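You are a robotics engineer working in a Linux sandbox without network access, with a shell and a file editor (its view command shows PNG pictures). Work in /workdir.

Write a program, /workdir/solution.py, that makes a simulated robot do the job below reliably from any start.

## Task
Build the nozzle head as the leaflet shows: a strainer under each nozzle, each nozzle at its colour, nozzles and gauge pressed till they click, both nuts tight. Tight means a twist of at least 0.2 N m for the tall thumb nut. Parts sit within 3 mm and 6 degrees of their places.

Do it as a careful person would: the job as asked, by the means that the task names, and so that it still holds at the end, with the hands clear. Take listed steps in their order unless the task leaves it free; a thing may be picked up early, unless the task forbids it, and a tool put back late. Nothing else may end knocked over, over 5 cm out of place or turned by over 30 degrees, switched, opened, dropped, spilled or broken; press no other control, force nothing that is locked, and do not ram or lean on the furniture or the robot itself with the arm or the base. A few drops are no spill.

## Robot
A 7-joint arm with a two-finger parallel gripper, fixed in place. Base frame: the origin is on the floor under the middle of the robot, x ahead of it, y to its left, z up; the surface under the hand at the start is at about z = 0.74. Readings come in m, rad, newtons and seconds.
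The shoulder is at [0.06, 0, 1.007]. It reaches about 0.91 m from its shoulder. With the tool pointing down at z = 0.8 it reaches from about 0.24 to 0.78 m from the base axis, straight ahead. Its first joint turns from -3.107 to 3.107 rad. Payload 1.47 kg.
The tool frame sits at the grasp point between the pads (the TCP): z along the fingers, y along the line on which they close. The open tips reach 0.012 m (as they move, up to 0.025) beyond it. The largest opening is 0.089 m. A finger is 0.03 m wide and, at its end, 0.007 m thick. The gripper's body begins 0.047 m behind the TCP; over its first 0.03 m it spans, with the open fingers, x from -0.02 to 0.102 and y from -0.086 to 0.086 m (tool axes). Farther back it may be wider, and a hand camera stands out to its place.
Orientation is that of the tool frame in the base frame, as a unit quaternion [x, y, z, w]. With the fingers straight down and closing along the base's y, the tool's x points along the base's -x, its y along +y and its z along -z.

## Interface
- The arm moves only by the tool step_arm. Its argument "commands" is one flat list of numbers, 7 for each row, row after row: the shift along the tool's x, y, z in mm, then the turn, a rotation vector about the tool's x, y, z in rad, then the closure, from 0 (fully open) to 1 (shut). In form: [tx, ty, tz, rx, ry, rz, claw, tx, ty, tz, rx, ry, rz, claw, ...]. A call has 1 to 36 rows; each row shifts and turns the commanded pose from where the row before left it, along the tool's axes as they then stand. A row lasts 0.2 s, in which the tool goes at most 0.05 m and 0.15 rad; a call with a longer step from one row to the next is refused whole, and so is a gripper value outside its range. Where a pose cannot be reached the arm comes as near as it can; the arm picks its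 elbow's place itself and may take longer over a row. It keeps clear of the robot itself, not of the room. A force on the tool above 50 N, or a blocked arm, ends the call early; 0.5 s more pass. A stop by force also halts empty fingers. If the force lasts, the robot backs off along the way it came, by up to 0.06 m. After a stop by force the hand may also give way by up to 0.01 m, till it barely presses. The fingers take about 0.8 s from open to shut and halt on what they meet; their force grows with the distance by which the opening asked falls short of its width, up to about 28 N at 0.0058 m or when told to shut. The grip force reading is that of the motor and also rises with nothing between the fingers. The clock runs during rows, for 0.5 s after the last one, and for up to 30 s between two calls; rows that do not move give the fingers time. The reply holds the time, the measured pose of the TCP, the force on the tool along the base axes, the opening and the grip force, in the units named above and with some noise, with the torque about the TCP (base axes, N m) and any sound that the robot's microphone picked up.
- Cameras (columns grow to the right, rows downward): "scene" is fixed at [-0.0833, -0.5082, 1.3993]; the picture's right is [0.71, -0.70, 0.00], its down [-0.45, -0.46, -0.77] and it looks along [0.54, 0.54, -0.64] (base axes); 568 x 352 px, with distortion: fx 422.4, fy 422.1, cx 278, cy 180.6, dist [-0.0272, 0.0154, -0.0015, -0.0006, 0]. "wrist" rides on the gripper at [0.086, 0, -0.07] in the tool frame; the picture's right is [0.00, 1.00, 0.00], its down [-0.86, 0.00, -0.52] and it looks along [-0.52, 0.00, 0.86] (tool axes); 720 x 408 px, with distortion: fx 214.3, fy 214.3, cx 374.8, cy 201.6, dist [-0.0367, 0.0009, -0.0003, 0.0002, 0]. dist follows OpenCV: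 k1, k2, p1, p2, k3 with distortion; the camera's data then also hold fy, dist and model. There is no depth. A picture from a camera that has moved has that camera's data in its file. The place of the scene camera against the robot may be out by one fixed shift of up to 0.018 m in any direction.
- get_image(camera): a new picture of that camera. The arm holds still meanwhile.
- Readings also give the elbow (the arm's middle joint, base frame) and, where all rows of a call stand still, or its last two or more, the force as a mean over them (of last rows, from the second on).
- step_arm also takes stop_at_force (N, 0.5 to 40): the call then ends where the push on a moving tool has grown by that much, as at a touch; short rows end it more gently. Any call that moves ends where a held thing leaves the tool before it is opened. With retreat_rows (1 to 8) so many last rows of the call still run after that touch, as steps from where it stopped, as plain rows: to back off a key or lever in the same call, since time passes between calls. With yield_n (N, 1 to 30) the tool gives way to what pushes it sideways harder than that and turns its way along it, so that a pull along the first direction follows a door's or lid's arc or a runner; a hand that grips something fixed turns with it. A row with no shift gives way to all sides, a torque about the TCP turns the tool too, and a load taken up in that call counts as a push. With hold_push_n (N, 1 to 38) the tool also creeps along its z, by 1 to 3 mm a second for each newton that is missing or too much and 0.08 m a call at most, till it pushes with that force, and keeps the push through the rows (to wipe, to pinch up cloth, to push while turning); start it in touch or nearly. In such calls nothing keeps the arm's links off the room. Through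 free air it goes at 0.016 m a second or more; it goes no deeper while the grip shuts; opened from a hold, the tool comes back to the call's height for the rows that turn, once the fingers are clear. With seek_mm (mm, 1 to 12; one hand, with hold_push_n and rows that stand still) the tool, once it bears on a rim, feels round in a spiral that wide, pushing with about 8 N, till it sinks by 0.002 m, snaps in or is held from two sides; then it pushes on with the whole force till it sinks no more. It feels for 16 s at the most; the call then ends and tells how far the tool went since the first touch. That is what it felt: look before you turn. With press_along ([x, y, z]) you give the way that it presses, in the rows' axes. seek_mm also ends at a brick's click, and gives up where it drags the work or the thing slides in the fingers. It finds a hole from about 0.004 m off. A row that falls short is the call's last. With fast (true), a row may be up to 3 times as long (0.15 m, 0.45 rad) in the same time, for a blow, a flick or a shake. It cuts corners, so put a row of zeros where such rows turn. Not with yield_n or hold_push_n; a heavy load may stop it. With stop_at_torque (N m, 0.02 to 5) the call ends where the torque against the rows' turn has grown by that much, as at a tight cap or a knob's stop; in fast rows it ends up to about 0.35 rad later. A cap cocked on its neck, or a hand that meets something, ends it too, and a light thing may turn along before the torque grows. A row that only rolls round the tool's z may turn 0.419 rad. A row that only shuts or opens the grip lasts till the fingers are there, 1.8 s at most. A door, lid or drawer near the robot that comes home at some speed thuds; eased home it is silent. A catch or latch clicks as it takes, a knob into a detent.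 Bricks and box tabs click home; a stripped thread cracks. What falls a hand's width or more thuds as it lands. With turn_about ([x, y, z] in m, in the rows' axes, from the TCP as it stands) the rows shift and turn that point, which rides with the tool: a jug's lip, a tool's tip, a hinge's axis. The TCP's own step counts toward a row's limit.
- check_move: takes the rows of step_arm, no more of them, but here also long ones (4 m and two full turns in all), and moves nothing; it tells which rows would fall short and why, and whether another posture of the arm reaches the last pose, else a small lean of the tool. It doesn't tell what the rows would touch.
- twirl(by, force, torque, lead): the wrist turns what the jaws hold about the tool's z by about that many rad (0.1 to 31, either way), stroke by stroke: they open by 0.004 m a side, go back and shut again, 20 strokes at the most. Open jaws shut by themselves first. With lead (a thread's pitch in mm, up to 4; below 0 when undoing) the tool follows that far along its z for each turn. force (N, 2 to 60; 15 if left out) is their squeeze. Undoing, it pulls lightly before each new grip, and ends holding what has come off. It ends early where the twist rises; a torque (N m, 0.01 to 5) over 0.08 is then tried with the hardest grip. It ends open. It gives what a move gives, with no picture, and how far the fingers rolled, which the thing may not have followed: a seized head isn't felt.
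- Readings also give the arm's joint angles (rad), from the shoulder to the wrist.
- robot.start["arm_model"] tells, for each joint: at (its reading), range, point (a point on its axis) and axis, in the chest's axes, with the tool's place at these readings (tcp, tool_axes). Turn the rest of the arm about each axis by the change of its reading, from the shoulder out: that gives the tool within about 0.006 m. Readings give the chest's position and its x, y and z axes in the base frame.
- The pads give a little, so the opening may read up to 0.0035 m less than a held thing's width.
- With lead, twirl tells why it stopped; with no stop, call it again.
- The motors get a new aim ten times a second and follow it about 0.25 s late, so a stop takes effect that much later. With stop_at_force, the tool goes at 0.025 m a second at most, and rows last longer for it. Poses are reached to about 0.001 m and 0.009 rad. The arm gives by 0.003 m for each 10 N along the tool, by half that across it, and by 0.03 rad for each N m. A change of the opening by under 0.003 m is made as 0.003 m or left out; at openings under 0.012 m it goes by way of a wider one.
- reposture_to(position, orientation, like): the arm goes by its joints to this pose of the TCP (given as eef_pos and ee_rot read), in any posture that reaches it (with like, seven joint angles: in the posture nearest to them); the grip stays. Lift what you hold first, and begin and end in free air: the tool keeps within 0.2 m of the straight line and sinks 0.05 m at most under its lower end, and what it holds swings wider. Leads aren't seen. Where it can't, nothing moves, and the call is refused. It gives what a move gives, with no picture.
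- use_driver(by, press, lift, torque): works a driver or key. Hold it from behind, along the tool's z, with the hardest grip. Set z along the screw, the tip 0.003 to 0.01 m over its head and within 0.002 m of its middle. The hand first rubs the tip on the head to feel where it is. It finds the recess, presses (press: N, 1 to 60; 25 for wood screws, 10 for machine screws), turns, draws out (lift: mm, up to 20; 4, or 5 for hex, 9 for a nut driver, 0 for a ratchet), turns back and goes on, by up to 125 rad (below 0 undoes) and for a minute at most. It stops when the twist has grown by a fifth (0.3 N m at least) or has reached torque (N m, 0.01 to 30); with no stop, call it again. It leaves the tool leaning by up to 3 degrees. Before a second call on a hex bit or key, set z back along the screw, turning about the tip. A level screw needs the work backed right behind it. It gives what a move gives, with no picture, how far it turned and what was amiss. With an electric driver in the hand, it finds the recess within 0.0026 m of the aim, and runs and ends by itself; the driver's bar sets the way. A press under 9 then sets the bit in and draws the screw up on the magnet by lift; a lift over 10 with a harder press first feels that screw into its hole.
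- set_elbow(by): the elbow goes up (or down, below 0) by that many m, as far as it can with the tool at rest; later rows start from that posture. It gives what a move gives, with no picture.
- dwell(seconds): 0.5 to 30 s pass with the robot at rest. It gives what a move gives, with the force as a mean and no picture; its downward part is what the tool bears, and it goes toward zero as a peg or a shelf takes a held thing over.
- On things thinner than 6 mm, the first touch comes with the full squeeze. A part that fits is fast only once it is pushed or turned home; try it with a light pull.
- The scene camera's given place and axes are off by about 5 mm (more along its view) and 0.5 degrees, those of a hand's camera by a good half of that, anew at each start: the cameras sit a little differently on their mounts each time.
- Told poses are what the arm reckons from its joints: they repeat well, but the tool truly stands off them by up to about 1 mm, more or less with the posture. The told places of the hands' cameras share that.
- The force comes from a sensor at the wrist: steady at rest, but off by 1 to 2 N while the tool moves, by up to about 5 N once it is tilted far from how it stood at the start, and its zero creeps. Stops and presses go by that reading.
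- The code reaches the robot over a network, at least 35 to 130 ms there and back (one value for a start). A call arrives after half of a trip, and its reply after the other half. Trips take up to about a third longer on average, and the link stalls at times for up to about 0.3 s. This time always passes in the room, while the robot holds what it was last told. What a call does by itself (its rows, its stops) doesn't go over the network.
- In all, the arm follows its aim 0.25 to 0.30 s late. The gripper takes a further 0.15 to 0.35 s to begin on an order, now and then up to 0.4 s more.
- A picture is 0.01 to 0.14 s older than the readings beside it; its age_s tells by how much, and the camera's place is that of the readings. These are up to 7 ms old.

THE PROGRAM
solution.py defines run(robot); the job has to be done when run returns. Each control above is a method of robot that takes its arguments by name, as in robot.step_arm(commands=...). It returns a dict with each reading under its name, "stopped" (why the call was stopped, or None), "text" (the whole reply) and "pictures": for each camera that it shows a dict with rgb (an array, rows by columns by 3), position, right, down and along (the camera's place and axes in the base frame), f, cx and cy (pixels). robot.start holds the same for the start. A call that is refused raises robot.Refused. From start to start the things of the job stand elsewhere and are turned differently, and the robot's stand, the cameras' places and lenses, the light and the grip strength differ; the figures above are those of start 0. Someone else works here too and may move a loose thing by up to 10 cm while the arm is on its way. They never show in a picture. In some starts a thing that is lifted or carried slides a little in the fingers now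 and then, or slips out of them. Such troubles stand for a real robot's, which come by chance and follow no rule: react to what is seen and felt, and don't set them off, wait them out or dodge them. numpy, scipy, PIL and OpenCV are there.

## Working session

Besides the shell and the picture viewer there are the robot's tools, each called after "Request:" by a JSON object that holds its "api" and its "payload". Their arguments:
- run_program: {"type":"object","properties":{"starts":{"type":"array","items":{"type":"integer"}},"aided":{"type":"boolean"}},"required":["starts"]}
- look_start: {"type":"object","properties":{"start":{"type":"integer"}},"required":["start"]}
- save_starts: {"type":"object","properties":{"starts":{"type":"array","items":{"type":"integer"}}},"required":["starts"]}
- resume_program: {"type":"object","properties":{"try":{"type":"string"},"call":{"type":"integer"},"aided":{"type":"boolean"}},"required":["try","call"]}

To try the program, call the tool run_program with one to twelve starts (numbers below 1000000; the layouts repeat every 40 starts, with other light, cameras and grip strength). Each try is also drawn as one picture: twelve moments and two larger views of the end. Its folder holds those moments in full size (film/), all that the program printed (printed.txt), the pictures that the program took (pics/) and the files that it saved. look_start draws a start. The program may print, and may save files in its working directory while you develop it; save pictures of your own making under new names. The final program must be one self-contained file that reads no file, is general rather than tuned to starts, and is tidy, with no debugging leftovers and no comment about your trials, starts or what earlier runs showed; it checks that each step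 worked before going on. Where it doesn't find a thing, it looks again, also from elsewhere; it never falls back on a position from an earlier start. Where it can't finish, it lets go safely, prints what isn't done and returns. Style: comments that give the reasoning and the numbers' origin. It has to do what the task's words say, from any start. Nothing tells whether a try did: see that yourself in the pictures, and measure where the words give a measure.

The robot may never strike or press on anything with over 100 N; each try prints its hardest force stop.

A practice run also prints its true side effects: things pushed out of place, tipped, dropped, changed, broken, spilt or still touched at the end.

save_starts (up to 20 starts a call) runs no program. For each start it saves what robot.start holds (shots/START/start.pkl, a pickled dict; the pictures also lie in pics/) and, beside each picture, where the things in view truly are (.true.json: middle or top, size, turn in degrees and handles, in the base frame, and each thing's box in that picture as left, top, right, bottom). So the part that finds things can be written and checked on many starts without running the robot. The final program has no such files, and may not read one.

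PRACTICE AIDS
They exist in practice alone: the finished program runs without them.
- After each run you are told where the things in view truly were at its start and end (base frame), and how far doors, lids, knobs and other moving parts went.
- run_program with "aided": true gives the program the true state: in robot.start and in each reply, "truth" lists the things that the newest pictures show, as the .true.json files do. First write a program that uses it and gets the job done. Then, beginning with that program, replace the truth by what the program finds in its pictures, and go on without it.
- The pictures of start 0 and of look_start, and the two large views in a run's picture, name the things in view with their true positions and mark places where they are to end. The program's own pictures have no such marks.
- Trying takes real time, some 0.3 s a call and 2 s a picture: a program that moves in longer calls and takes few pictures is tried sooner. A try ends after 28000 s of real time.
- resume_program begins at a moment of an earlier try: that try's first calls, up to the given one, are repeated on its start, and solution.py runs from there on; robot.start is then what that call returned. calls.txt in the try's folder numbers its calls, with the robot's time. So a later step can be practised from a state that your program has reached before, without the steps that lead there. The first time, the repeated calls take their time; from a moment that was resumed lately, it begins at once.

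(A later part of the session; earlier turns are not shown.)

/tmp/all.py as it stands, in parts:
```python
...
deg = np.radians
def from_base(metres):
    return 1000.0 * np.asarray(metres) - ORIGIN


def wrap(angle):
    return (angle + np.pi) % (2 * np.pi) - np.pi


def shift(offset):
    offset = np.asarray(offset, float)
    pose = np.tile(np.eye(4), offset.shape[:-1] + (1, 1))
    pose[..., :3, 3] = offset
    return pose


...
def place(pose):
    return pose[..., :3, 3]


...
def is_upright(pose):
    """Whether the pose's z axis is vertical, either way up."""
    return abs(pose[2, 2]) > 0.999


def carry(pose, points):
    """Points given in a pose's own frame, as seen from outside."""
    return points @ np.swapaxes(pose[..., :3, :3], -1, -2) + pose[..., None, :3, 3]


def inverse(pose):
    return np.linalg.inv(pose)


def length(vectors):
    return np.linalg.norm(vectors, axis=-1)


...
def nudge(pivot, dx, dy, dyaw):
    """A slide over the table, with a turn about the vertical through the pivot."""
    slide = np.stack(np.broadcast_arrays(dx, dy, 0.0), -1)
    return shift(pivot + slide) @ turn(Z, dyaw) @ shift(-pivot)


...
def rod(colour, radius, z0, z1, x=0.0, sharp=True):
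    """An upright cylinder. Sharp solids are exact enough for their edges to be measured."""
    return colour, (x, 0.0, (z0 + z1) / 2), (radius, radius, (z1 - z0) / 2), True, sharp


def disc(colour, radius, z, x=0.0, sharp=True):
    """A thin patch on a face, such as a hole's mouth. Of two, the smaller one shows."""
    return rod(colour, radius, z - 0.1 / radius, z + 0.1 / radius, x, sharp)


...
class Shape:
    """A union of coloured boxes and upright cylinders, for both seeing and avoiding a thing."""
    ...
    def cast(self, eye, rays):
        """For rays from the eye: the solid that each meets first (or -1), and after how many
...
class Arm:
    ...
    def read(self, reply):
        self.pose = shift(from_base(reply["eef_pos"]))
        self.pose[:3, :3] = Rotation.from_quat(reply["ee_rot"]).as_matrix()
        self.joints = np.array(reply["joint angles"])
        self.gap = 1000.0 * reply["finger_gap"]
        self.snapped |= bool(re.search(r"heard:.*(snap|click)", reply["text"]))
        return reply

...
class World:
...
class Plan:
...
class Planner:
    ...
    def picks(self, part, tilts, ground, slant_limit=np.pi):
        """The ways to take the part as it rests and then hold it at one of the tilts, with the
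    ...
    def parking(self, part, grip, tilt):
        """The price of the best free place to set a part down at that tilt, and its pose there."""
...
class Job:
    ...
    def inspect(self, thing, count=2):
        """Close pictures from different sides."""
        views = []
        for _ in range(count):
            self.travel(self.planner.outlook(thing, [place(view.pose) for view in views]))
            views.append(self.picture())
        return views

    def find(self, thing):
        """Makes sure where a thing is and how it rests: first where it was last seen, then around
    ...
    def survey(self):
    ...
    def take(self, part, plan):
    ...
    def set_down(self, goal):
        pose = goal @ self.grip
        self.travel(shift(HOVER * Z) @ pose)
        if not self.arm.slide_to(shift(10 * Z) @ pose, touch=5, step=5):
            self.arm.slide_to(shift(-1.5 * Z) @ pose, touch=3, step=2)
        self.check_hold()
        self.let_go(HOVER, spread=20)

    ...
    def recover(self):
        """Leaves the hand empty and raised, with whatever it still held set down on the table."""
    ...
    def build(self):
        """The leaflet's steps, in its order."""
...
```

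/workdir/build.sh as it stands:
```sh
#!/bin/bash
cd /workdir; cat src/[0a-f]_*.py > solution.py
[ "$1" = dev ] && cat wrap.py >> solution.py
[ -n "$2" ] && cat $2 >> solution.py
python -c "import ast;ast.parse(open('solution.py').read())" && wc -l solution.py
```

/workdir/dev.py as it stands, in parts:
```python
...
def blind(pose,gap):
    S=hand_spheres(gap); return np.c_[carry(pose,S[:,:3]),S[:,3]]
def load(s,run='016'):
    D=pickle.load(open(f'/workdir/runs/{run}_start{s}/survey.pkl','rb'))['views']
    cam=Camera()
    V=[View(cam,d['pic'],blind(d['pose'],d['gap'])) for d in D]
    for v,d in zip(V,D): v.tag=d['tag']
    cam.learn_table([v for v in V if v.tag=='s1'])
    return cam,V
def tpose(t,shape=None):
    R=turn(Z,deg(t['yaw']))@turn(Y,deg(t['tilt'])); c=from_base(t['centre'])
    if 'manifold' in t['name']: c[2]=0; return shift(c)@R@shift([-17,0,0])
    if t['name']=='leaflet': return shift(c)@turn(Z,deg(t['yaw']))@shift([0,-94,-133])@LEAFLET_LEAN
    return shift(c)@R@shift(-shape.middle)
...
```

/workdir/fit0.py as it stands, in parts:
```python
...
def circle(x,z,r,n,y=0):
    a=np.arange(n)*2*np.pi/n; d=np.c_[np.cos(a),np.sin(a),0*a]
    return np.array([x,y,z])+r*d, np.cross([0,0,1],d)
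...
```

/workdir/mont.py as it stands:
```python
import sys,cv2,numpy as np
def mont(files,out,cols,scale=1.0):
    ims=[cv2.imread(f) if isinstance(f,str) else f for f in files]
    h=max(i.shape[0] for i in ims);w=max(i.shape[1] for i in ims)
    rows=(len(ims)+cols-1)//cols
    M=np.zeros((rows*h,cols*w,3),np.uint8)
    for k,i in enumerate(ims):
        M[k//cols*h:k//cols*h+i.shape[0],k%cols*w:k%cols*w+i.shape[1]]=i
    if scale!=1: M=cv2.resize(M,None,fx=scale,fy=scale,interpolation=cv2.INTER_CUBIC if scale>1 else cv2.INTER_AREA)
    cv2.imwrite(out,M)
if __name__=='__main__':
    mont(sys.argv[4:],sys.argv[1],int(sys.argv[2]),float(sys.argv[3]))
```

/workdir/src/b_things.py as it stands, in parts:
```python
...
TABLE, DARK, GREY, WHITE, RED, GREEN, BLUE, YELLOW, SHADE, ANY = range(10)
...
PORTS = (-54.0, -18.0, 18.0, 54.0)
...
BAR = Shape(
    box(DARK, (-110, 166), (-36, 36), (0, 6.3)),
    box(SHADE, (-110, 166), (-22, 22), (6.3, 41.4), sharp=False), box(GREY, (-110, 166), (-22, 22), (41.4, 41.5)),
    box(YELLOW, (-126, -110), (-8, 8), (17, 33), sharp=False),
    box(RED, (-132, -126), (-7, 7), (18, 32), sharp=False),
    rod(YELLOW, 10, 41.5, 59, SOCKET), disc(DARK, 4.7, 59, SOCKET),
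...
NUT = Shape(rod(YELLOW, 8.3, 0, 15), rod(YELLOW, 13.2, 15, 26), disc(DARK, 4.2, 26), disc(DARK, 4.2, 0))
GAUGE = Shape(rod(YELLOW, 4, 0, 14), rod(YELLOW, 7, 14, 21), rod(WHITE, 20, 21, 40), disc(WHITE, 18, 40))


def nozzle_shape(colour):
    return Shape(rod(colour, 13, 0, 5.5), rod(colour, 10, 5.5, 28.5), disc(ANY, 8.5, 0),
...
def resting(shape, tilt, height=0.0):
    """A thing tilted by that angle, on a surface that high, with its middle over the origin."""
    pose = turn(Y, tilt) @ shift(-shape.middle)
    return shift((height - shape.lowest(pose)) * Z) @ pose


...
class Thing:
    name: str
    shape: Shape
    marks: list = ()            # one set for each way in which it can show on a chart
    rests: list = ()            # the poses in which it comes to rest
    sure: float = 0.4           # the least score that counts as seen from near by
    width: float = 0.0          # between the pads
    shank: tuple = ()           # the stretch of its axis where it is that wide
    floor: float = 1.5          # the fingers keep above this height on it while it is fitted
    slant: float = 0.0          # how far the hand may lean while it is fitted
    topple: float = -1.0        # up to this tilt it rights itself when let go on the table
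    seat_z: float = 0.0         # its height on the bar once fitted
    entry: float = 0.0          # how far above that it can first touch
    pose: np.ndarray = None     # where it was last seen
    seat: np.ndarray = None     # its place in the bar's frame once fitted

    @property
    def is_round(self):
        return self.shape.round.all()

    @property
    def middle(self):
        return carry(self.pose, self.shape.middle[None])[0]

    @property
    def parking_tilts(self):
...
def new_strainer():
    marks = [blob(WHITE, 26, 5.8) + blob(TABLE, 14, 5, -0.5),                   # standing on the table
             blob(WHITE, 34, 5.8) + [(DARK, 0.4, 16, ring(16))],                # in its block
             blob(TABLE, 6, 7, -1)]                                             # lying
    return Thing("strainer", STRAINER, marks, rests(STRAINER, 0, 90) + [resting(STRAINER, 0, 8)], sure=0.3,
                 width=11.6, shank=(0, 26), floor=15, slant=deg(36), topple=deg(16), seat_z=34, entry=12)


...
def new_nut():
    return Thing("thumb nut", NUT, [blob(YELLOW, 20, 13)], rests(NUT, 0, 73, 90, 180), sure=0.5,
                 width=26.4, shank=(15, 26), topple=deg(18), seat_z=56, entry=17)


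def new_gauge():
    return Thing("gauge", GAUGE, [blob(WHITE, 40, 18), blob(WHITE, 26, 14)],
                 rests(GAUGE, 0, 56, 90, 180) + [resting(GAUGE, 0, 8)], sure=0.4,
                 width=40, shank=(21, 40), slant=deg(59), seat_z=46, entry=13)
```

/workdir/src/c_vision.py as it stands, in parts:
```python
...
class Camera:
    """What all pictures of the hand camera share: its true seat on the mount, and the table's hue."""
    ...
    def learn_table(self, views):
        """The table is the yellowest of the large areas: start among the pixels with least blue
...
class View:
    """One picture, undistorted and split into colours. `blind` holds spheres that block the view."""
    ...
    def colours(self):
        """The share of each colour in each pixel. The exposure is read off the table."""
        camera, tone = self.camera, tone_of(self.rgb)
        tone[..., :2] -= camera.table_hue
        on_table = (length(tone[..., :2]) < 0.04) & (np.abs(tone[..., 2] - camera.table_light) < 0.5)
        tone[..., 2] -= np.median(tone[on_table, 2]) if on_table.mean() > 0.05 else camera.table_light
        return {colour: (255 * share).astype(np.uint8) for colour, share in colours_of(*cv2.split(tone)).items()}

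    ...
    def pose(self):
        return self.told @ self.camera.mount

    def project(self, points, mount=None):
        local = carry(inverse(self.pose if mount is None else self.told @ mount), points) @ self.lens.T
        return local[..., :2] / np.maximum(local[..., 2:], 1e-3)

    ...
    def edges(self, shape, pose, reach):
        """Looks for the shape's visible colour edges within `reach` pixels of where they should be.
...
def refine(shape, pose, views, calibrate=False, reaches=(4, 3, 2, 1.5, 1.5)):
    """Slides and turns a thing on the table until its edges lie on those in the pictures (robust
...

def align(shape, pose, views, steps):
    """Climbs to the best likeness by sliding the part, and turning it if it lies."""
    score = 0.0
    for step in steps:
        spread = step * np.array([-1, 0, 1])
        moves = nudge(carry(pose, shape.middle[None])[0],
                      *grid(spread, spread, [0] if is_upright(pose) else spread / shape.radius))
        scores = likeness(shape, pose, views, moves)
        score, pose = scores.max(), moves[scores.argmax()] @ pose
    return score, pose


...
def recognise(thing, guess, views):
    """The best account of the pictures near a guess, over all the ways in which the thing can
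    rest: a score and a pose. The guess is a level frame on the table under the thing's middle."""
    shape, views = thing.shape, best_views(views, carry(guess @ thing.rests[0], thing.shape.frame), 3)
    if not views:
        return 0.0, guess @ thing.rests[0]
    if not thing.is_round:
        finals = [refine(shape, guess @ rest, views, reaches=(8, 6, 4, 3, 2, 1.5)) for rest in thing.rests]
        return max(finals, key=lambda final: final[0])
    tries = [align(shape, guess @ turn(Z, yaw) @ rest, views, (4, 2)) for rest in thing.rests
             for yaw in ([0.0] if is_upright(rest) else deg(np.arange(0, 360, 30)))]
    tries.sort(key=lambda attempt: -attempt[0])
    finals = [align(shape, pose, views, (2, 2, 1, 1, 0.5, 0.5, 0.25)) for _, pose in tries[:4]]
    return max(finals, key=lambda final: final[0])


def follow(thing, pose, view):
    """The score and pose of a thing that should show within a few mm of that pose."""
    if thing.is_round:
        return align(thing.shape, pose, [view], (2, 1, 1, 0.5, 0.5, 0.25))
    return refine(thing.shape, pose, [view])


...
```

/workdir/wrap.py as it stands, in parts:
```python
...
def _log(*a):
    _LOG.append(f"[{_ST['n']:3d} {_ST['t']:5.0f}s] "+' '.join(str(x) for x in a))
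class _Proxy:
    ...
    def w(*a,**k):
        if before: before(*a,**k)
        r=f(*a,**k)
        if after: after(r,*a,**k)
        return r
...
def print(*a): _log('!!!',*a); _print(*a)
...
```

```bash
cd /workdir; cut -c1-230 runs/018_start0/log.txt | tail -62 | sed 's/the commanded pose.*\[/[/'; grep "follow bar" runs/018_start0/log.txt | cut -c1-130 | head -20
```

```text
[397   618s] recover
[399   621s] ===== thumb nut -94.0
[403   624s] recognise thumb nut 0.00 at [ 369. -158.   13.] tilt 0 err [35.8 22.5  0. ] ttilt 0
[403   624s] sightings thumb nut [(0.72, 332, -179, 13), (0.51, 486, 21, 13), (0.5, 485, 2, 12)]
[407   631s] recognise thumb nut 0.74 at [ 332. -179.   13.] tilt 0 err [-0.8  0.8  0. ] ttilt 0
[407   631s] plan_fitting 1.6 (0, 0)
[410   635s]   follow thumb nut 0.73 moved [-0.2  0.2  0. ] at [ 332. -179.   13.] tilt 0 err [-1.  1.  0.] ttilt 0
[417   647s]   follow bar 0.63 moved [-0.2  0.5  0. ] at [359. -10.  36.] tilt 0 err [-0.7  0.8  0.5] ttilt 0 dyaw 0.2
[419   651s]     step_arm {'stop_at_force': 3} | stopped in row 8: the force on the tool changed by as much as was asked; [ 1. -1. -
[419   651s]   touch above 14.4
[420   657s]     step_arm {'hold_push_n': 6, 'seek_mm': 4} | stopped in row 3: it sank and bears again, or is held from two sides; [ 0. -4.  1.] 
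[420   657s]   after seek above 7.6
[421   725s]     twirl {} | None [] z 97.1 gap 38.4 F [-1. -0.  0.] 
[422   798s]     twirl {} | None [] z 94.3 gap 38.4 F [-0.  0.  0.] 
[423   866s]     twirl {} | None [] z 91.8 gap 38.4 F [-0. -0.  0.] 
[424   909s]     twirl {} | the twist at the wrist rose to the torque asked for [] z 90.8 gap 38.4 F [-1. -0.  0.] 
[426   911s]   follow bar 0.36 moved [-0.2  1.   0. ] at [359.  -9.  36.] tilt 0 err [0.2 0.8 0.5] ttilt 0 dyaw -0.0
[426   911s]   follow thumb nut 0.75 moved [-1.  -0.8  0. ] at [250.  17.  69.] tilt 0 err [-0.5 -0.   0. ] ttilt 0
[426   911s] ===== thumb nut 94.0
[430   916s] recognise thumb nut 0.76 at [ 304. -160.   13.] tilt 0 err [-0.8  0.5  0. ] ttilt 0
[430   916s] plan_fitting 1.2 (0, 0)
[433   919s]   follow thumb nut 0.63 moved [0.2 0.5 0. ] at [ 304. -159.   13.] tilt 0 err [-0.5  1.   0. ] ttilt 0
[439   929s]   follow bar 0.63 moved [-0.4 -0.8  0. ] at [359. -10.  36.] tilt 0 err [-0.2 -0.   0.5] ttilt 0 dyaw 0.0
[441   934s]     step_arm {'stop_at_force': 3} | stopped in row 8: the force on the tool changed by as much as was asked; [-1. -0. -
[441   934s]   touch above 14.8
[442   941s]     step_arm {'hold_push_n': 6, 'seek_mm': 4} | stopped in row 3: it sank and bears again, or is held from two sides; [-0.  0.  1.] 
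[442   941s]   after seek above 7.6
[443  1005s]     twirl {} | None [] z 97.5 gap 38.8 F [-1. -0.  1.] 
[444  1067s]     twirl {} | None [] z 94.1 gap 38.4 F [-0. -0.  0.] 
[445  1105s]     twirl {} | the twist at the wrist rose to the torque asked for [] z 93.6 gap 38.4 F [-1. -0.  0.] 
[447  1106s]   follow bar 0.69 moved [-1.6 -0.1  0. ] at [357. -10.  36.] tilt 0 err [-0.8 -0.1  0.5] ttilt 0 dyaw 0.0
[447  1106s]   follow thumb nut 0.67 moved [-0.2  1.5  0. ] at [432. -27.  69.] tilt 0 err [-0.3  0.8  0. ] ttilt 0
[447  1106s] ===== gauge 146.0
[451  1111s] recognise gauge 0.58 at [ 248. -302.   28.] tilt 0 err [-1.  -0.5  8. ] ttilt 0
[451  1111s] plan_fitting 0.7 (0, 0)
[454  1114s]   follow gauge 0.50 moved [ 3.2 -1.5  0. ] at [ 251. -303.   28.] tilt 0 err [ 2.2 -2.   8. ] ttilt 0
[460  1123s]   follow bar 0.55 moved [0.4 0.9 0. ] at [358.  -9.  36.] tilt 0 err [-0.4  0.8  0.5] ttilt 0 dyaw -0.0
[462  1127s]     step_arm {'stop_at_force': 3} | stopped in row 3: the force on the tool changed by as much as was asked; [-1. -0.  
[462  1127s]   touch above 21.4
[463  1133s]     step_arm {'hold_push_n': 6, 'seek_mm': 4} | stopped in row 3: it sank and bears again, or is held from two sides; [-0. -1.  1.] 
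[464  1139s]     step_arm {'hold_push_n': 6, 'seek_mm': 4} | stopped in row 3: it sank and bears again, or is held from two sides; [-2. -1.  2.] 
[464  1139s]   after seek above 9.0
[464  1139s] !!! Trying again: the gauge does not go into its socket.
[464  1139s] recover
[469  1149s]     step_arm {'stop_at_force': 3} | stopped in row 5: the force on the tool changed by as much as was asked; [-1. -1.  1
[469  1149s]   let go
[471  1152s] ===== gauge 146.0
[478  1160s] recognise gauge 0.55 at [ 303. -186.   16.] tilt 56 err [-0.1 -0.6  2. ] ttilt 56 dyaw -70.6
[478  1160s] plan_fitting 2.1 (-28, 28)
[482  1166s]   follow gauge 0.61 moved [-0.2 -0.5  0. ] at [ 303. -186.   16.] tilt 56 err [-0.3 -1.1  2. ] ttilt 56 dyaw -71.1
[489  1179s]   follow bar 0.71 moved [-0.8 -0.5  0. ] at [357. -10.  36.] tilt 0 err [-0.1  0.3  0.5] ttilt 0 dyaw -0.0
[491  1183s]     step_arm {'stop_at_force': 3} | stopped in row 6: the force on the tool changed by as much as was asked; [-1. -0.  
[491  1183s]   touch above 15.7
[492  1187s]     step_arm {'hold_push_n': 6, 'seek_mm': 4} | stopped in row 3: it sank and bears again, or is held from two sides; [-1. -0.  1.] 
[492  1187s]   after seek above 3.0
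[492  1187s]   let go
[497  1198s]     step_arm {'stop_at_force': 4} | stopped in row 17: the force on the tool changed by as much as was asked; [-1. -0.  
[498  1202s]     step_arm {'hold_push_n': 26} | None ['heard: snap'] z 110.3 gap 0.0 F [-12.  -0.  26.] 
[500  1204s]   follow bar 0.49 moved [ 0.4 -0.2  0. ] at [357. -10.  36.] tilt 0 err [-0.8  0.1  0.5] ttilt 0 dyaw -0.1
[500  1204s]   follow gauge 0.65 moved [-4.2  5.2  0. ] at [478. -36.  66.] tilt 0 err [-4.9  5.   0. ] ttilt 0
[500  1204s] recover
[503  1208s] !!! The nozzle head is built.
[ 61    96s]   follow bar 0.68 moved [-0.1  0.1  0. ] at [360. -10.  36.] tilt 0 err [-0.1  0.5  0.5] ttilt 0 dyaw -0.2
[ 66   105s]   follow bar 0.66 moved [-0.  -0.2  0. ] at [360. -10.  36.] tilt 0 err [-0.1  0.3  0.5] ttilt 0 dyaw -0.2
[ 81   125s]   follow bar 0.65 moved [ 0. -0.  0.] at [360. -10.  36.] tilt 0 err [-0.1  0.2  0.5] ttilt 0 dyaw -0.2
[ 87   136s]   follow bar 0.60 moved [0.2 0.  0. ] at [360. -10.  36.] tilt 0 err [0.  0.3 0.5] ttilt 0 dyaw -0.2
[139   212s]   follow bar 0.69 moved [0.2 0.1 0. ] at [360. -10.  36.] tilt 0 err [0.3 0.4 0.5] ttilt 0 dyaw -0.2
[145   223s]   follow bar 0.60 moved [0.1 0.  0. ] at [360. -10.  36.] tilt 0 err [0.3 0.5 0.5] ttilt 0 dyaw -0.2
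[158   240s]   follow bar 0.76 moved [0. 0. 0.] at [360. -10.  36.] tilt 0 err [0.4 0.5 0.5] ttilt 0 dyaw -0.2
[163   248s]   follow bar 0.75 moved [0.1 0.  0. ] at [360. -10.  36.] tilt 0 err [0.4 0.5 0.5] ttilt 0 dyaw -0.2
[197   298s]   follow bar 0.20 moved [ 0.4 -0.4  0. ] at [361. -10.  36.] tilt 0 err [0.8 0.1 0.5] ttilt 0 dyaw -0.2
[209   318s]   follow bar 0.75 moved [-1.1 -0.1  0. ] at [360.  -9.  36.] tilt 0 err [-0.9  0.8  0.5] ttilt 0 dyaw -0.2
[244   369s]   follow bar 0.24 moved [ 0.7 -0.4  0. ] at [361. -10.  36.] tilt 0 err [-0.2  0.4  0.5] ttilt 0 dyaw -0.2
[258   398s]   follow bar 0.59 moved [-1.1 -1.2  0. ] at [360. -10.  36.] tilt 0 err [-0.9  0.8  0.5] ttilt 0 dyaw 0.2
[292   448s]   follow bar 0.43 moved [ 0.5 -0.7  0. ] at [361. -11.  36.] tilt 0 err [-0.4  0.1  0.5] ttilt 0 dyaw 0.2
[298   461s]   follow bar 0.51 moved [-0.2  0.1  0. ] at [360. -11.  36.] tilt 0 err [-0.6  0.1  0.5] ttilt 0 dyaw 0.2
[347   538s]   follow bar 0.15 moved [-0.8  0.7  0. ] at [360. -10.  36.] tilt 0 err [-1.3  0.8  0.5] ttilt 0 dyaw 0.2
[358   558s]   follow bar 0.64 moved [-0.7  0.3  0. ] at [361. -10.  36.] tilt 0 err [-0.3  0.7  0.5] ttilt 0 dyaw 0.1
[373   577s]   follow bar 0.00 moved [0. 0. 0.] at [361. -10.  36.] tilt 0 err [-0.3  0.7  0.5] ttilt 0 dyaw 0.1
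[386   603s]   follow bar 0.18 moved [0.4 0.3 0. ] at [360. -10.  36.] tilt 0 err [-0.1  0.6  0.5] ttilt 0 dyaw 0.2
[417   647s]   follow bar 0.63 moved [-0.2  0.5  0. ] at [359. -10.  36.] tilt 0 err [-0.7  0.8  0.5] ttilt 0 dyaw 0.2
[426   911s]   follow bar 0.36 moved [-0.2  1.   0. ] at [359.  -9.  36.] tilt 0 err [0.2 0.8 0.5] ttilt 0 dyaw -0.0
```

View /workdir/runs/018_start0/film.png

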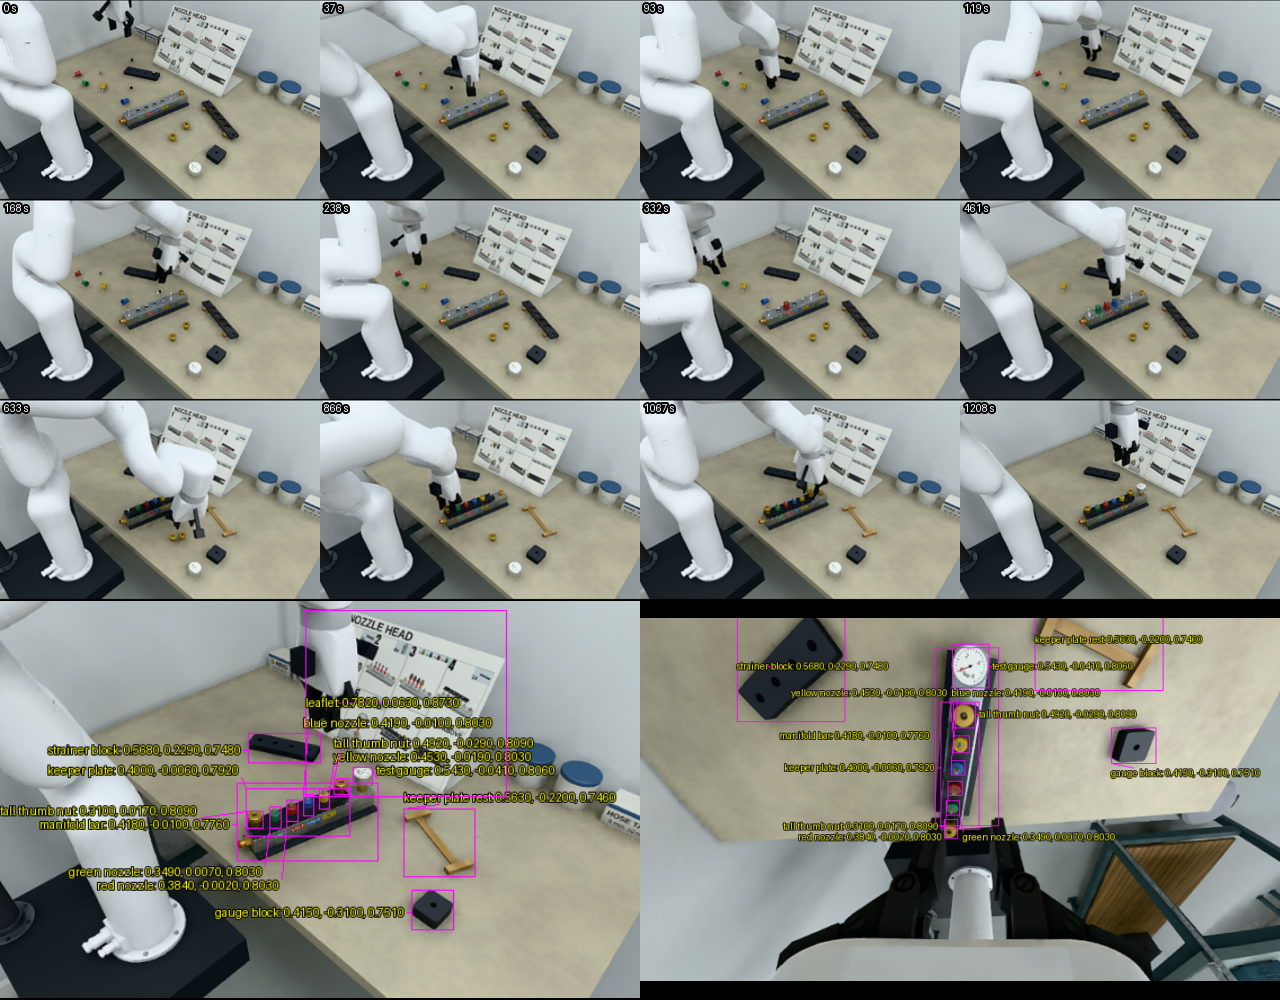

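```bash
cd /workdir
cat >> dev.py <<'E'
class Rec:
    def __init__(s,run):
        s.dir=glob.glob(f'/workdir/runs/{run}*')[0] if '/' not in run else run
        s.R=[r for r in pickle.load(open(s.dir+'/rec.pkl','rb')) if not isinstance(r[2],str)]
        s.cam=Camera(); s.pics=[n for n,r in enumerate(s.R) if r[0]=='get_image']
        s.cam.learn_table([s.view(n) for n in s.pics[:10]])
        near=[s.view(n) for n in s.pics[10:14]]; b=s.truth(s.pics[10],'manifold')
        if b: s.cal=refine(BAR,tpose(b[0]),near,True,(8,6,4,3,2,1.5,1.5))
    def state(s,n):
        while 'eef_pos' not in s.R[n][2]: n-=1
        r=s.R[n][2]; P=shift(from_base(r['eef_pos'])); P[:3,:3]=Rotation.from_quat(r['ee_rot']).as_matrix(); return P,r['finger_gap']*1000
    def view(s,n):
        p=dict(s.R[n][2]['pictures']['wrist']); p['rgb']=cv2.imdecode(p['rgb'],1); v=View(s.cam,p,blind(*s.state(n))); v.n=n; return v
    def truth(s,n,name): return [t for t in s.R[n][2].get('truth',[]) if name in t['name'] and 'block' not in t['name'] and 'rest' not in t['name']]
def crop(v,c,half=45,sc=3,shape=None,pose=None,layer=None):
    u=v.project(np.asarray(c,float)[None])[0]; src=v.rgb[...,::-1] if layer is None else np.dstack([v.colours[k] for k in layer])
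    im=cv2.warpAffine(np.ascontiguousarray(src),np.array([[sc,0,-(u[0]-half)*sc],[0,sc,-(u[1]-half)*sc]]),(2*half*sc,)*2,flags=cv2.INTER_CUBIC)
    if shape is not None:
        eye=place(inverse(pose)@v.pose); P,_=shape.edges(eye,2.5); P=P[shape.cast(eye,P-eye)[1]>1-1/length(P-eye)]
        for a in v.project(carry(pose,P)): cv2.circle(im,tuple(int(round(k)) for k in (a-u+half)*sc),1,(255,0,255),-1)
    return im
E
cat > t22.py <<'E'
from dev import *
r=Rec('018_start0')
for n in (421,422,424): print(r.R[n][2]['text'][-420:].replace('\n',' | '),'\n')
print([k for k in r.R[424][2]])
for n in r.pics:
    P,g=r.state(n)
    for t in r.R[n][2]['truth']:
        c=carry(inverse(P),from_base(t['centre'])[None])[0]
        if length(c)<45: print(n,t['name'],c.round(1),t['tilt'],round(g))
ims=[]
for n in [n for n in r.pics if n>447]:
    t=r.truth(n,'gauge')
    if not t or n in(460,489): continue
    v=r.view(n); P=tpose(t[0],GAUGE); c=from_base(t[0]['centre']); ims+= [crop(v,c,42,2,GAUGE,P),crop(v,c,42,2,layer=(WHITE,TABLE,YELLOW))]
mont(ims,'v/a.png',6,1.4)
E
python t22.py; sed -n '150,160p' runs/018_start0/log.txt | cut -c1-160
```

```text
ef_pos: [0.3111, 0.0153, 0.8371] | ee_rot: [-0.554, 0.832, 0.001, 0.01] | force: [-0.6, -0.3, 0.2] | mean force: [-0.6, -0.26, 0.21] | moment: [0.03, -0.09, 0.01] | finger_gap: 0.0384 | finger_force: 0.0 | joint angles: [-0.243, -0.613, 0.36, 2.969, 0.314, 0.766, 1.796] | elbow: [-0.0601, 0.049, 1.2749] | chest position: [0.0, 0.0, 1.007] | chest axes: [[1.0, 0.0, 0.0], [0.0, 1.0, 0.0], [0.0, 0.0, 1.0]] | fingers rolled: 20.089 | strokes: 7 

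7 | eef_pos: [0.3113, 0.0167, 0.8343] | ee_rot: [0.025, 1.0, -0.003, 0.005] | force: [-0.5, 0.0, 0.4] | mean force: [-0.41, -0.1, -0.2] | moment: [0.0, -0.07, 0.01] | finger_gap: 0.0384 | finger_force: 0.0 | joint angles: [-0.367, -0.632, 0.525, 2.96, 0.426, 0.784, 2.955] | elbow: [-0.0578, 0.0728, 1.2699] | chest position: [0.0, 0.0, 1.007] | chest axes: [[1.0, 0.0, 0.0], [0.0, 1.0, 0.0], [0.0, 0.0, 1.0]] | fingers rolled: 16.93 | strokes: 6 

002] | force: [-0.6, -0.3, 0.5] | mean force: [-0.79, -0.27, 0.47] | moment: [0.05, -0.11, 0.01] | finger_gap: 0.0384 | finger_force: 0.2 | joint angles: [0.407, -0.574, -0.405, 2.957, -0.326, 0.754, -0.386] | elbow: [-0.0409, -0.066, 1.2791] | chest position: [0.0, 0.0, 1.007] | chest axes: [[1.0, 0.0, 0.0], [0.0, 1.0, 0.0], [0.0, 0.0, 1.0]] | fingers rolled: 5.445 | strokes: 5 | stopped: the twist at the wrist rose to the torque asked for 

['stopped', 'text', 't', 'eef_pos', 'ee_rot', 'force', 'mean force', 'moment', 'finger_gap', 'finger_force', 'joint angles', 'elbow', 'chest position', 'chest axes', 'fingers rolled', 'strokes', 'truth']
61 thimble strainer [ 0.3 -0.2 27.9] 1 12
81 thimble strainer [ 0.  -0.2 27.7] 0 12
139 thimble strainer [ 0.1 -0.3 27.6] 1 12
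158 thimble strainer [-0.1 -0.1 26.7] 1 12
197 red nozzle [ 1.3 -0.5 11. ] 0 20
199 red nozzle [ 1.3 -0.3 11. ] 0 20
202 red nozzle [ 0.9  0.6 11.7] 45 20
244 green nozzle [-0.8  0.1 10.8] 0 20
246 green nozzle [-0.1 -0.6 11.3] 0 20
250 green nozzle [ 0.   0.6 11.2] 45 20
292 blue nozzle [ 1.2  0.1 10.6] 0 20
347 yellow nozzle [ 0.5 -0.  10.5] 0 20
349 yellow nozzle [ 0.1  0.5 10.7] 45 20
351 yellow nozzle [ 0.5  0.4 10.4] 0 20
373 keeper plate [ 0.8  0.  19. ] 0 36
375 keeper plate [ 0.8  0.4 19.3] 0 36
378 keeper plate [ 0.3 -0.3 19.2] 0 36
417 tall thumb nut [ 0.8 -0.4 24.5] 0 26
439 tall thumb nut [ 0.6 -0.2 24.8] 0 26
460 test gauge [-2.4 -0.8 30.5] 0 40
489 test gauge [ 2.9 -0.6 24.8] 0 39
[347   538s]   follow bar 0.15 moved [-0.8  0.7  0. ] at [360. -10.  36.] tilt 0 err [-1.3  0.8  0.5] ttilt 0 dyaw 0.2
[351   543s] recognise bar 0.72 at [361. -11.  36.] tilt 0 err [0.3 0.4 0.5] ttilt 0 dyaw 0.2
[354   551s]     step_arm {'stop_at_force': 3} | stopped in row 14: the force on the tool changed by as much as was asked; the commanded pose now lies on the ro
[354   551s]   touch above 5.0
[354   551s]   after seek above 5.0
[355   554s]     step_arm {'hold_push_n': 28} | None ['heard: snap'] z 73.1 gap 20.0 F [-15.  -1.  29.] 
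[355   554s]   let go
[358   558s]   follow bar 0.64 moved [-0.7  0.3  0. ] at [361. -10.  36.] tilt 0 err [-0.3  0.7  0.5] ttilt 0 dyaw 0.1
[358   558s]   follow yellow nozzle 0.53 moved [-0.5  0.2  0. ] at [396. -19.  63.] tilt 0 err [-0.9  0.  -0.2] ttilt 0
[358   558s] ===== keeper plate 0.0
[363   564s] recognise keeper plate 0.69 at [ 503. -221.   16.] tilt 0 err [-0.3 -0.6  0. ] ttilt 0 dyaw 180.0
```

View /workdir/v/a.png

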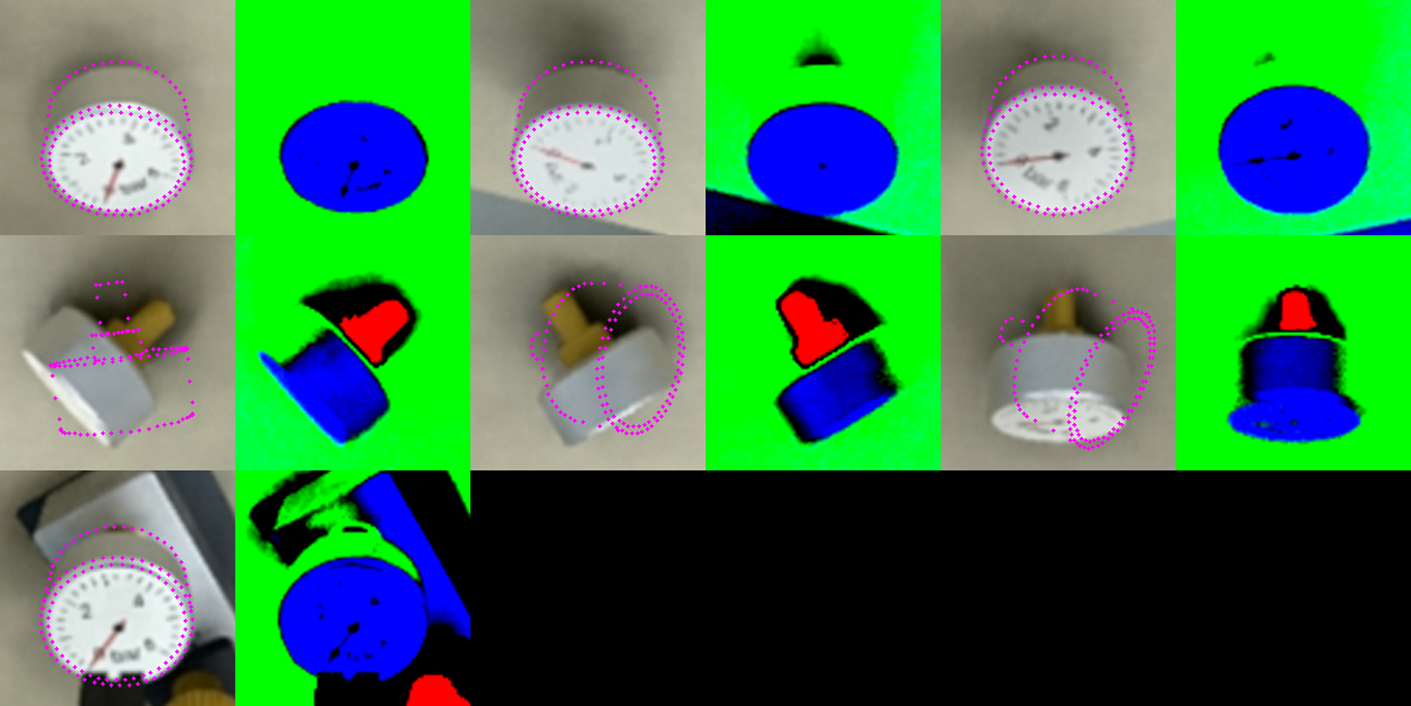

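```bash
cd /workdir; python - <<'E'
p='/workdir/src/b_things.py'; s=open(p).read()
s=s.replace('''GAUGE = Shape(rod(YELLOW, 4, 0, 14), rod(YELLOW, 7, 14, 21), rod(WHITE, 20, 21, 40), disc(WHITE, 18, 40))
''','''GAUGE = Shape(rod(YELLOW, 4, 0, 14), rod(YELLOW, 7, 14, 21), rod(WHITE, 20, 21, 40), disc(WHITE, 18, 40))
# Its case is polished: while it stands, the side mirrors the table.
GAUGE_UPRIGHT = Shape(*GAUGE.solids[:2], rod(ANY, 20, 21, 40), disc(WHITE, 19.5, 40), disc(WHITE, 19.5, 21))
''')
s=s.replace('''    sure: float = 0.4 ''','''    upright: Shape = None       # how it looks when it stands, if that differs
    sure: float = 0.4 ''')
s=s.replace('''    @property
    def is_round(self):''','''    def look(self, pose):
        return self.upright if self.upright and is_upright(pose) else self.shape

    @property
    def is_round(self):''')
s=s.replace("[resting(GAUGE, 0, 8)], sure=0.4,","[resting(GAUGE, 0, 8)], GAUGE_UPRIGHT, sure=0.4,")
s=s.replace("width=26.4, shank=(15, 26), topple","width=26.4, shank=(15, 26), floor=16.5, topple")
open(p,'w').write(s)
p='/workdir/src/c_vision.py'; s=open(p).read()
s=s.replace('''def align(shape, pose, views, steps):
    """Climbs to the best likeness by sliding the part, and turning it if it lies."""
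    score = 0.0
''','''def align(part, pose, views, steps):
    """Climbs to the best likeness by sliding the part, and turning it if it lies."""
    shape, score = part.look(pose), 0.0
''')
s=s.replace("align(shape, guess","align(thing, guess").replace("align(shape, pose, views, (2, 2","align(thing, pose, views, (2, 2").replace("align(thing.shape, pose","align(thing, pose")
open(p,'w').write(s)
E
cat > t23.py <<'E'
from dev import *
r=Rec('018_start0'); w=World(); g=w.gauge
for ns in ((449,451),(475,478)):
    ns=[n for n in r.pics if ns[0]-2<=n<=ns[1]]; V=[r.view(n) for n in ns]; t=r.truth(ns[-1],'gauge')[0]; c=from_base(t['centre'])
    for rest in list(g.rests):
        h=new_gauge(); h.rests=[rest]; s,P=recognise(h,shift(c*[1,1,0]),V); print(ns,round(s,2),(carry(P,GAUGE.middle[None])[0]-c).round(1),round(P[2,2],2))
ims=[]
for n in (46,66,87,145,163):
    if n not in r.pics: n=r.pics[12]
    v=r.view(n); B=refine(BAR,tpose(r.truth(n,'manifold')[0]),[v])[1]
    print(n,[(round(float(s),2),round(float(length(place(P)-place(B@shift([x,0,34])))),1)) for x in PORTS for s,P in [follow(w.strainers[0],B@shift([x,0,34]),v)]])
    c=carry(B,np.array([[0,0,50.]]))[0]; ims+=[crop(v,c,85,2),crop(v,c,85,2,layer=(WHITE,TABLE,DARK))]
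mont(ims[4:],'v/a.png',4,1)
E
python t23.py
```

```text
[447, 449, 451] 0.86 [-0.8 -0.5  0. ] 1.0
[447, 449, 451] 0.43 [ 3.  13.3 -4. ] 0.56
[447, 449, 451] 0.33 [ 1.3 13.2  0. ] 0.0
[447, 449, 451] -0.02 [-6.  13.2  0. ] -1.0
[447, 449, 451] 0.68 [ 1.  -2.2  8. ] 1.0
[475, 478] 0.3 [-4.2 -2.5  6. ] 1.0
[475, 478] 0.55 [ 0.  -0.5  2. ] 0.56
[475, 478] 0.33 [6.3 1.5 6. ] 0.0
[475, 478] 0.08 [13.2  5.5  6. ] -1.0
[475, 478] 0.23 [-4.  2. 14.] 1.0
46 [(0.15, 1.1), (0.1, 2.3), (0.12, 1.8), (0.09, 5.4)]
66 [(0.36, 0.0), (0.14, 0.8), (0.13, 2.9), (0.09, 2.5)]
87 [(0.36, 0.2), (0.37, 1.0), (0.12, 0.8), (0.13, 1.5)]
145 [(0.41, 0.5), (0.41, 0.2), (0.36, 0.0), (0.13, 1.6)]
163 [(0.39, 0.4), (0.4, 0.2), (0.39, 0.0), (0.36, 0.5)]
```

View /workdir/v/a.png

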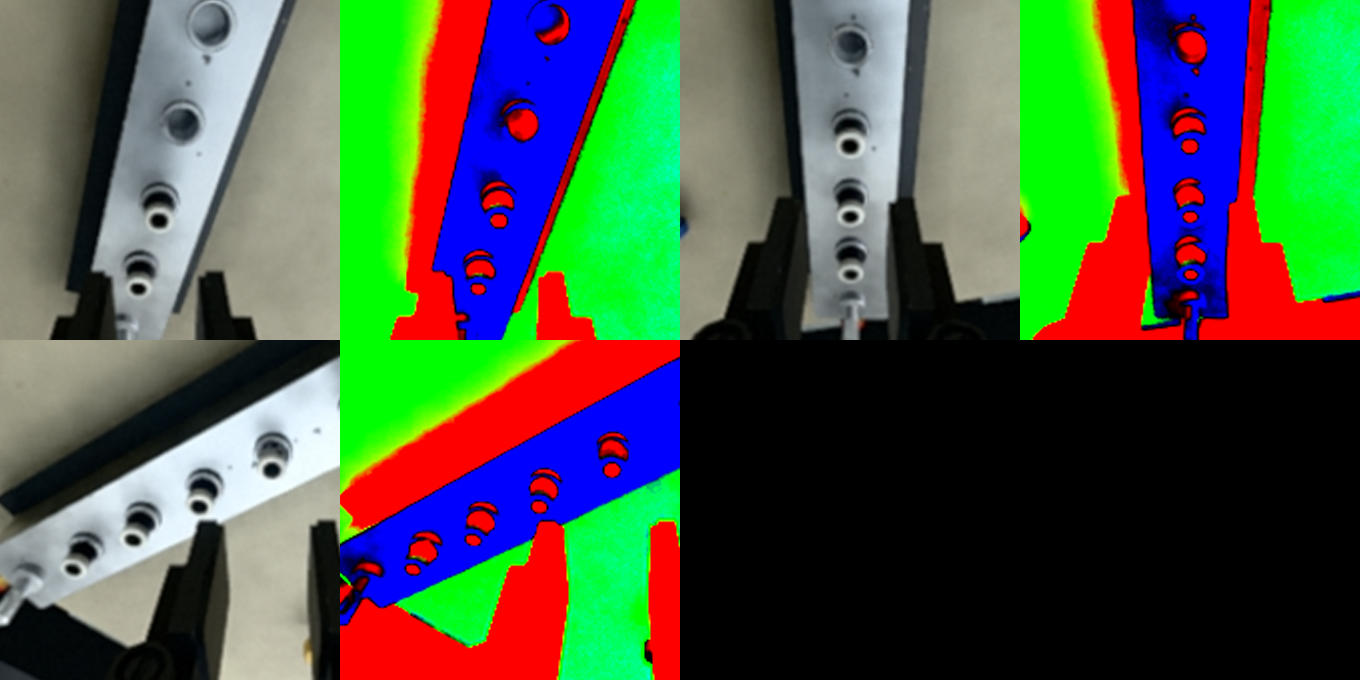

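```bash
cd /workdir; cat > t24.py <<'E'
from dev import *
r=Rec('018_start0'); ims=[]
for n in [n for n in r.pics if 102<n<116]:
    t=[t for t in r.truth(n,'thimble') if t['tilt']>45]
    if t: v=r.view(n); c=from_base(t[0]['centre']); ims.append(crop(v,c,24,6)); print(n,t[0]['yaw'],(place(v.pose)-c).round())
mont(ims,'v/a.png',5,1)
V=[r.view(n) for n in (109,111)]; p=new_strainer(); s,P=recognise(p,shift(c*[1,1,0]),V); print(s,P[:3,2])
Q=nudge(c,0,0,np.pi)@P; print(align(p,Q,V,(2,2,1,1,.5,.5))[0])
E
python t24.py
```

```text
104 -87.0 [-21.  65. 140.]
107 -87.0 [  8. -91. 164.]
109 -87.0 [101. -40. 132.]
111 -87.0 [ 22. 107. 132.]
114 -87.0 [124.  -0.  90.]
0.5198612906432336 [1.   0.04 0.  ]
0.5072008491437161
```

View /workdir/v/a.png

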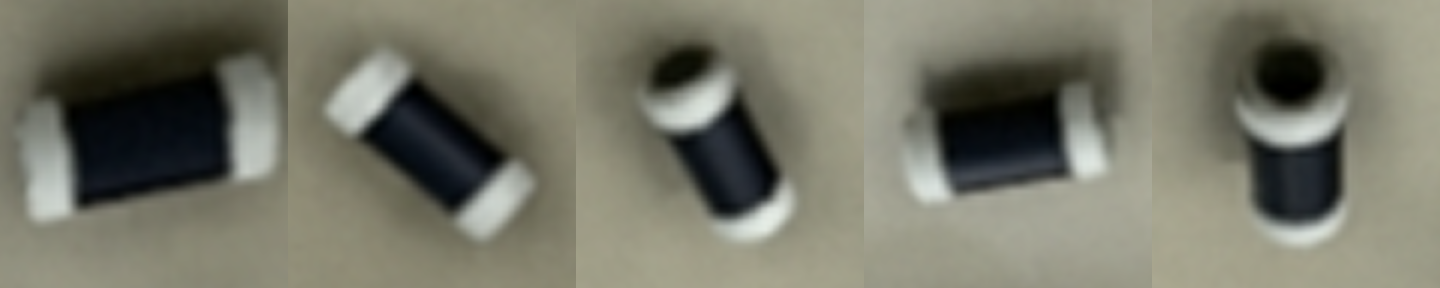

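```bash
cd /workdir; cat > x1.py <<'E'

def _turn_to(job,part,tilts):
    best=None
    for price,tilt,grip,pick in job.planner.picks(part,tilts,0.0)[:12]:
        more,goal=job.planner.parking(part,grip,tilt)
        if best is None or price+more<best[0]: best=price+more,Plan(grip,pick,goal)
    _log('turn',part.name,best[0],np.degrees(np.arccos(best[1].goal[2,2])))
    job.take(part,best[1]); job.set_down(best[1].goal)
def _run(robot):
    job=Job(robot); job.survey(); w=job.world
    for part,lie in ((w.strainers[0],90),(w.nuts[0],90),(w.gauge,90)):
        try:
            job.find(part); _turn_to(job,part,deg(np.array([lie,-lie])))
            keep=part.pose; job.find(part); _log('LYING',part.name); job.inspect(part,4)
            if part.name=='strainer' and keep[:3,2]@part.pose[:3,2]<0: part.pose=nudge(part.middle,0,0,np.pi)@part.pose
            _turn_to(job,part,deg(np.array([180,175,170,165,160,-175,-170,-165,-160]))); _log('INVERTED',part.name); job.inspect(part,3)
        except Exception: _log(_tb.format_exc()); job.recover()
E
./build.sh dev x1.py
```

```text
1606 solution.py
```

Request:
{"api": "run_program", "payload": {"starts": [11], "aided": true}}

```text
start 11: the program ran to its end; ended at 334 s after 227 calls; force stops 0; side effects: none; picture: runs/019_start11/film.png
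truly, at the start (base frame, m): manifold bar middle [0.465, 0.068, 0.776], turned 17.0 degrees; thimble strainer middle [0.427, 0.37, 0.753], turned -67.0 degrees; thimble strainer middle [0.588, 0.43, 0.753], turned 32.0 degrees; thimble strainer middle [0.523, 0.209, 0.753], turned 37.0 degrees; thimble strainer middle [0.576, 0.285, 0.753], turned 172.0 degrees; keeper plate middle [0.516, -0.147, 0.756], turned -109.0 degrees; green nozzle middle [0.48, 0.281, 0.751], turned 53.0 degrees; red nozzle middle [0.371, 0.515, 0.751], turned 18.0 degrees; blue nozzle middle [0.433, 0.192, 0.751], turned -65.0 degrees; yellow nozzle middle [0.378, 0.407, 0.751], turned 127.0 degrees; tall thumb nut middle [0.41, -0.101, 0.753], turned -97.0 degrees; tall thumb nut middle [0.288, -0.052, 0.753], turned 145.0 degrees; test gauge middle [0.309, -0.24, 0.76], turned 102.0 degrees; keeper plate rest middle [0.516, -0.147, 0.746], turned -109.0 degrees; gauge block middle [0.415, -0.26, 0.751], turned -90.0 degrees; leaflet middle [0.781, 0.104, 0.873], turned -90.0 degrees
truly, at the end (base frame, m): manifold bar middle [0.465, 0.068, 0.776], turned 17.0 degrees; thimble strainer middle [0.523, 0.209, 0.753], turned 37.0 degrees; keeper plate middle [0.516, -0.147, 0.756], turned -109.0 degrees; green nozzle middle [0.48, 0.281, 0.751], turned 53.0 degrees; blue nozzle middle [0.433, 0.192, 0.751], turned -65.0 degrees; yellow nozzle middle [0.378, 0.407, 0.751], turned 127.0 degrees; tall thumb nut middle [0.41, -0.101, 0.753], turned -97.0 degrees; tall thumb nut middle [0.346, -0.37, 0.753], turned -146.0 degrees; test gauge middle [0.463, -0.392, 0.76], turned -177.0 degrees; gauge block middle [0.415, -0.26, 0.751], turned -90.0 degrees; keeper plate rest middle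 [0.516, -0.147, 0.746], turned -109.0 degrees; hose tail carton middle [0.88, -0.42, 0.766], turned -90.0 degrees; sealant tub middle [0.88, -0.3, 0.776], turned -90.0 degrees
calls 227 sim 334 real 700 cpu 91
```

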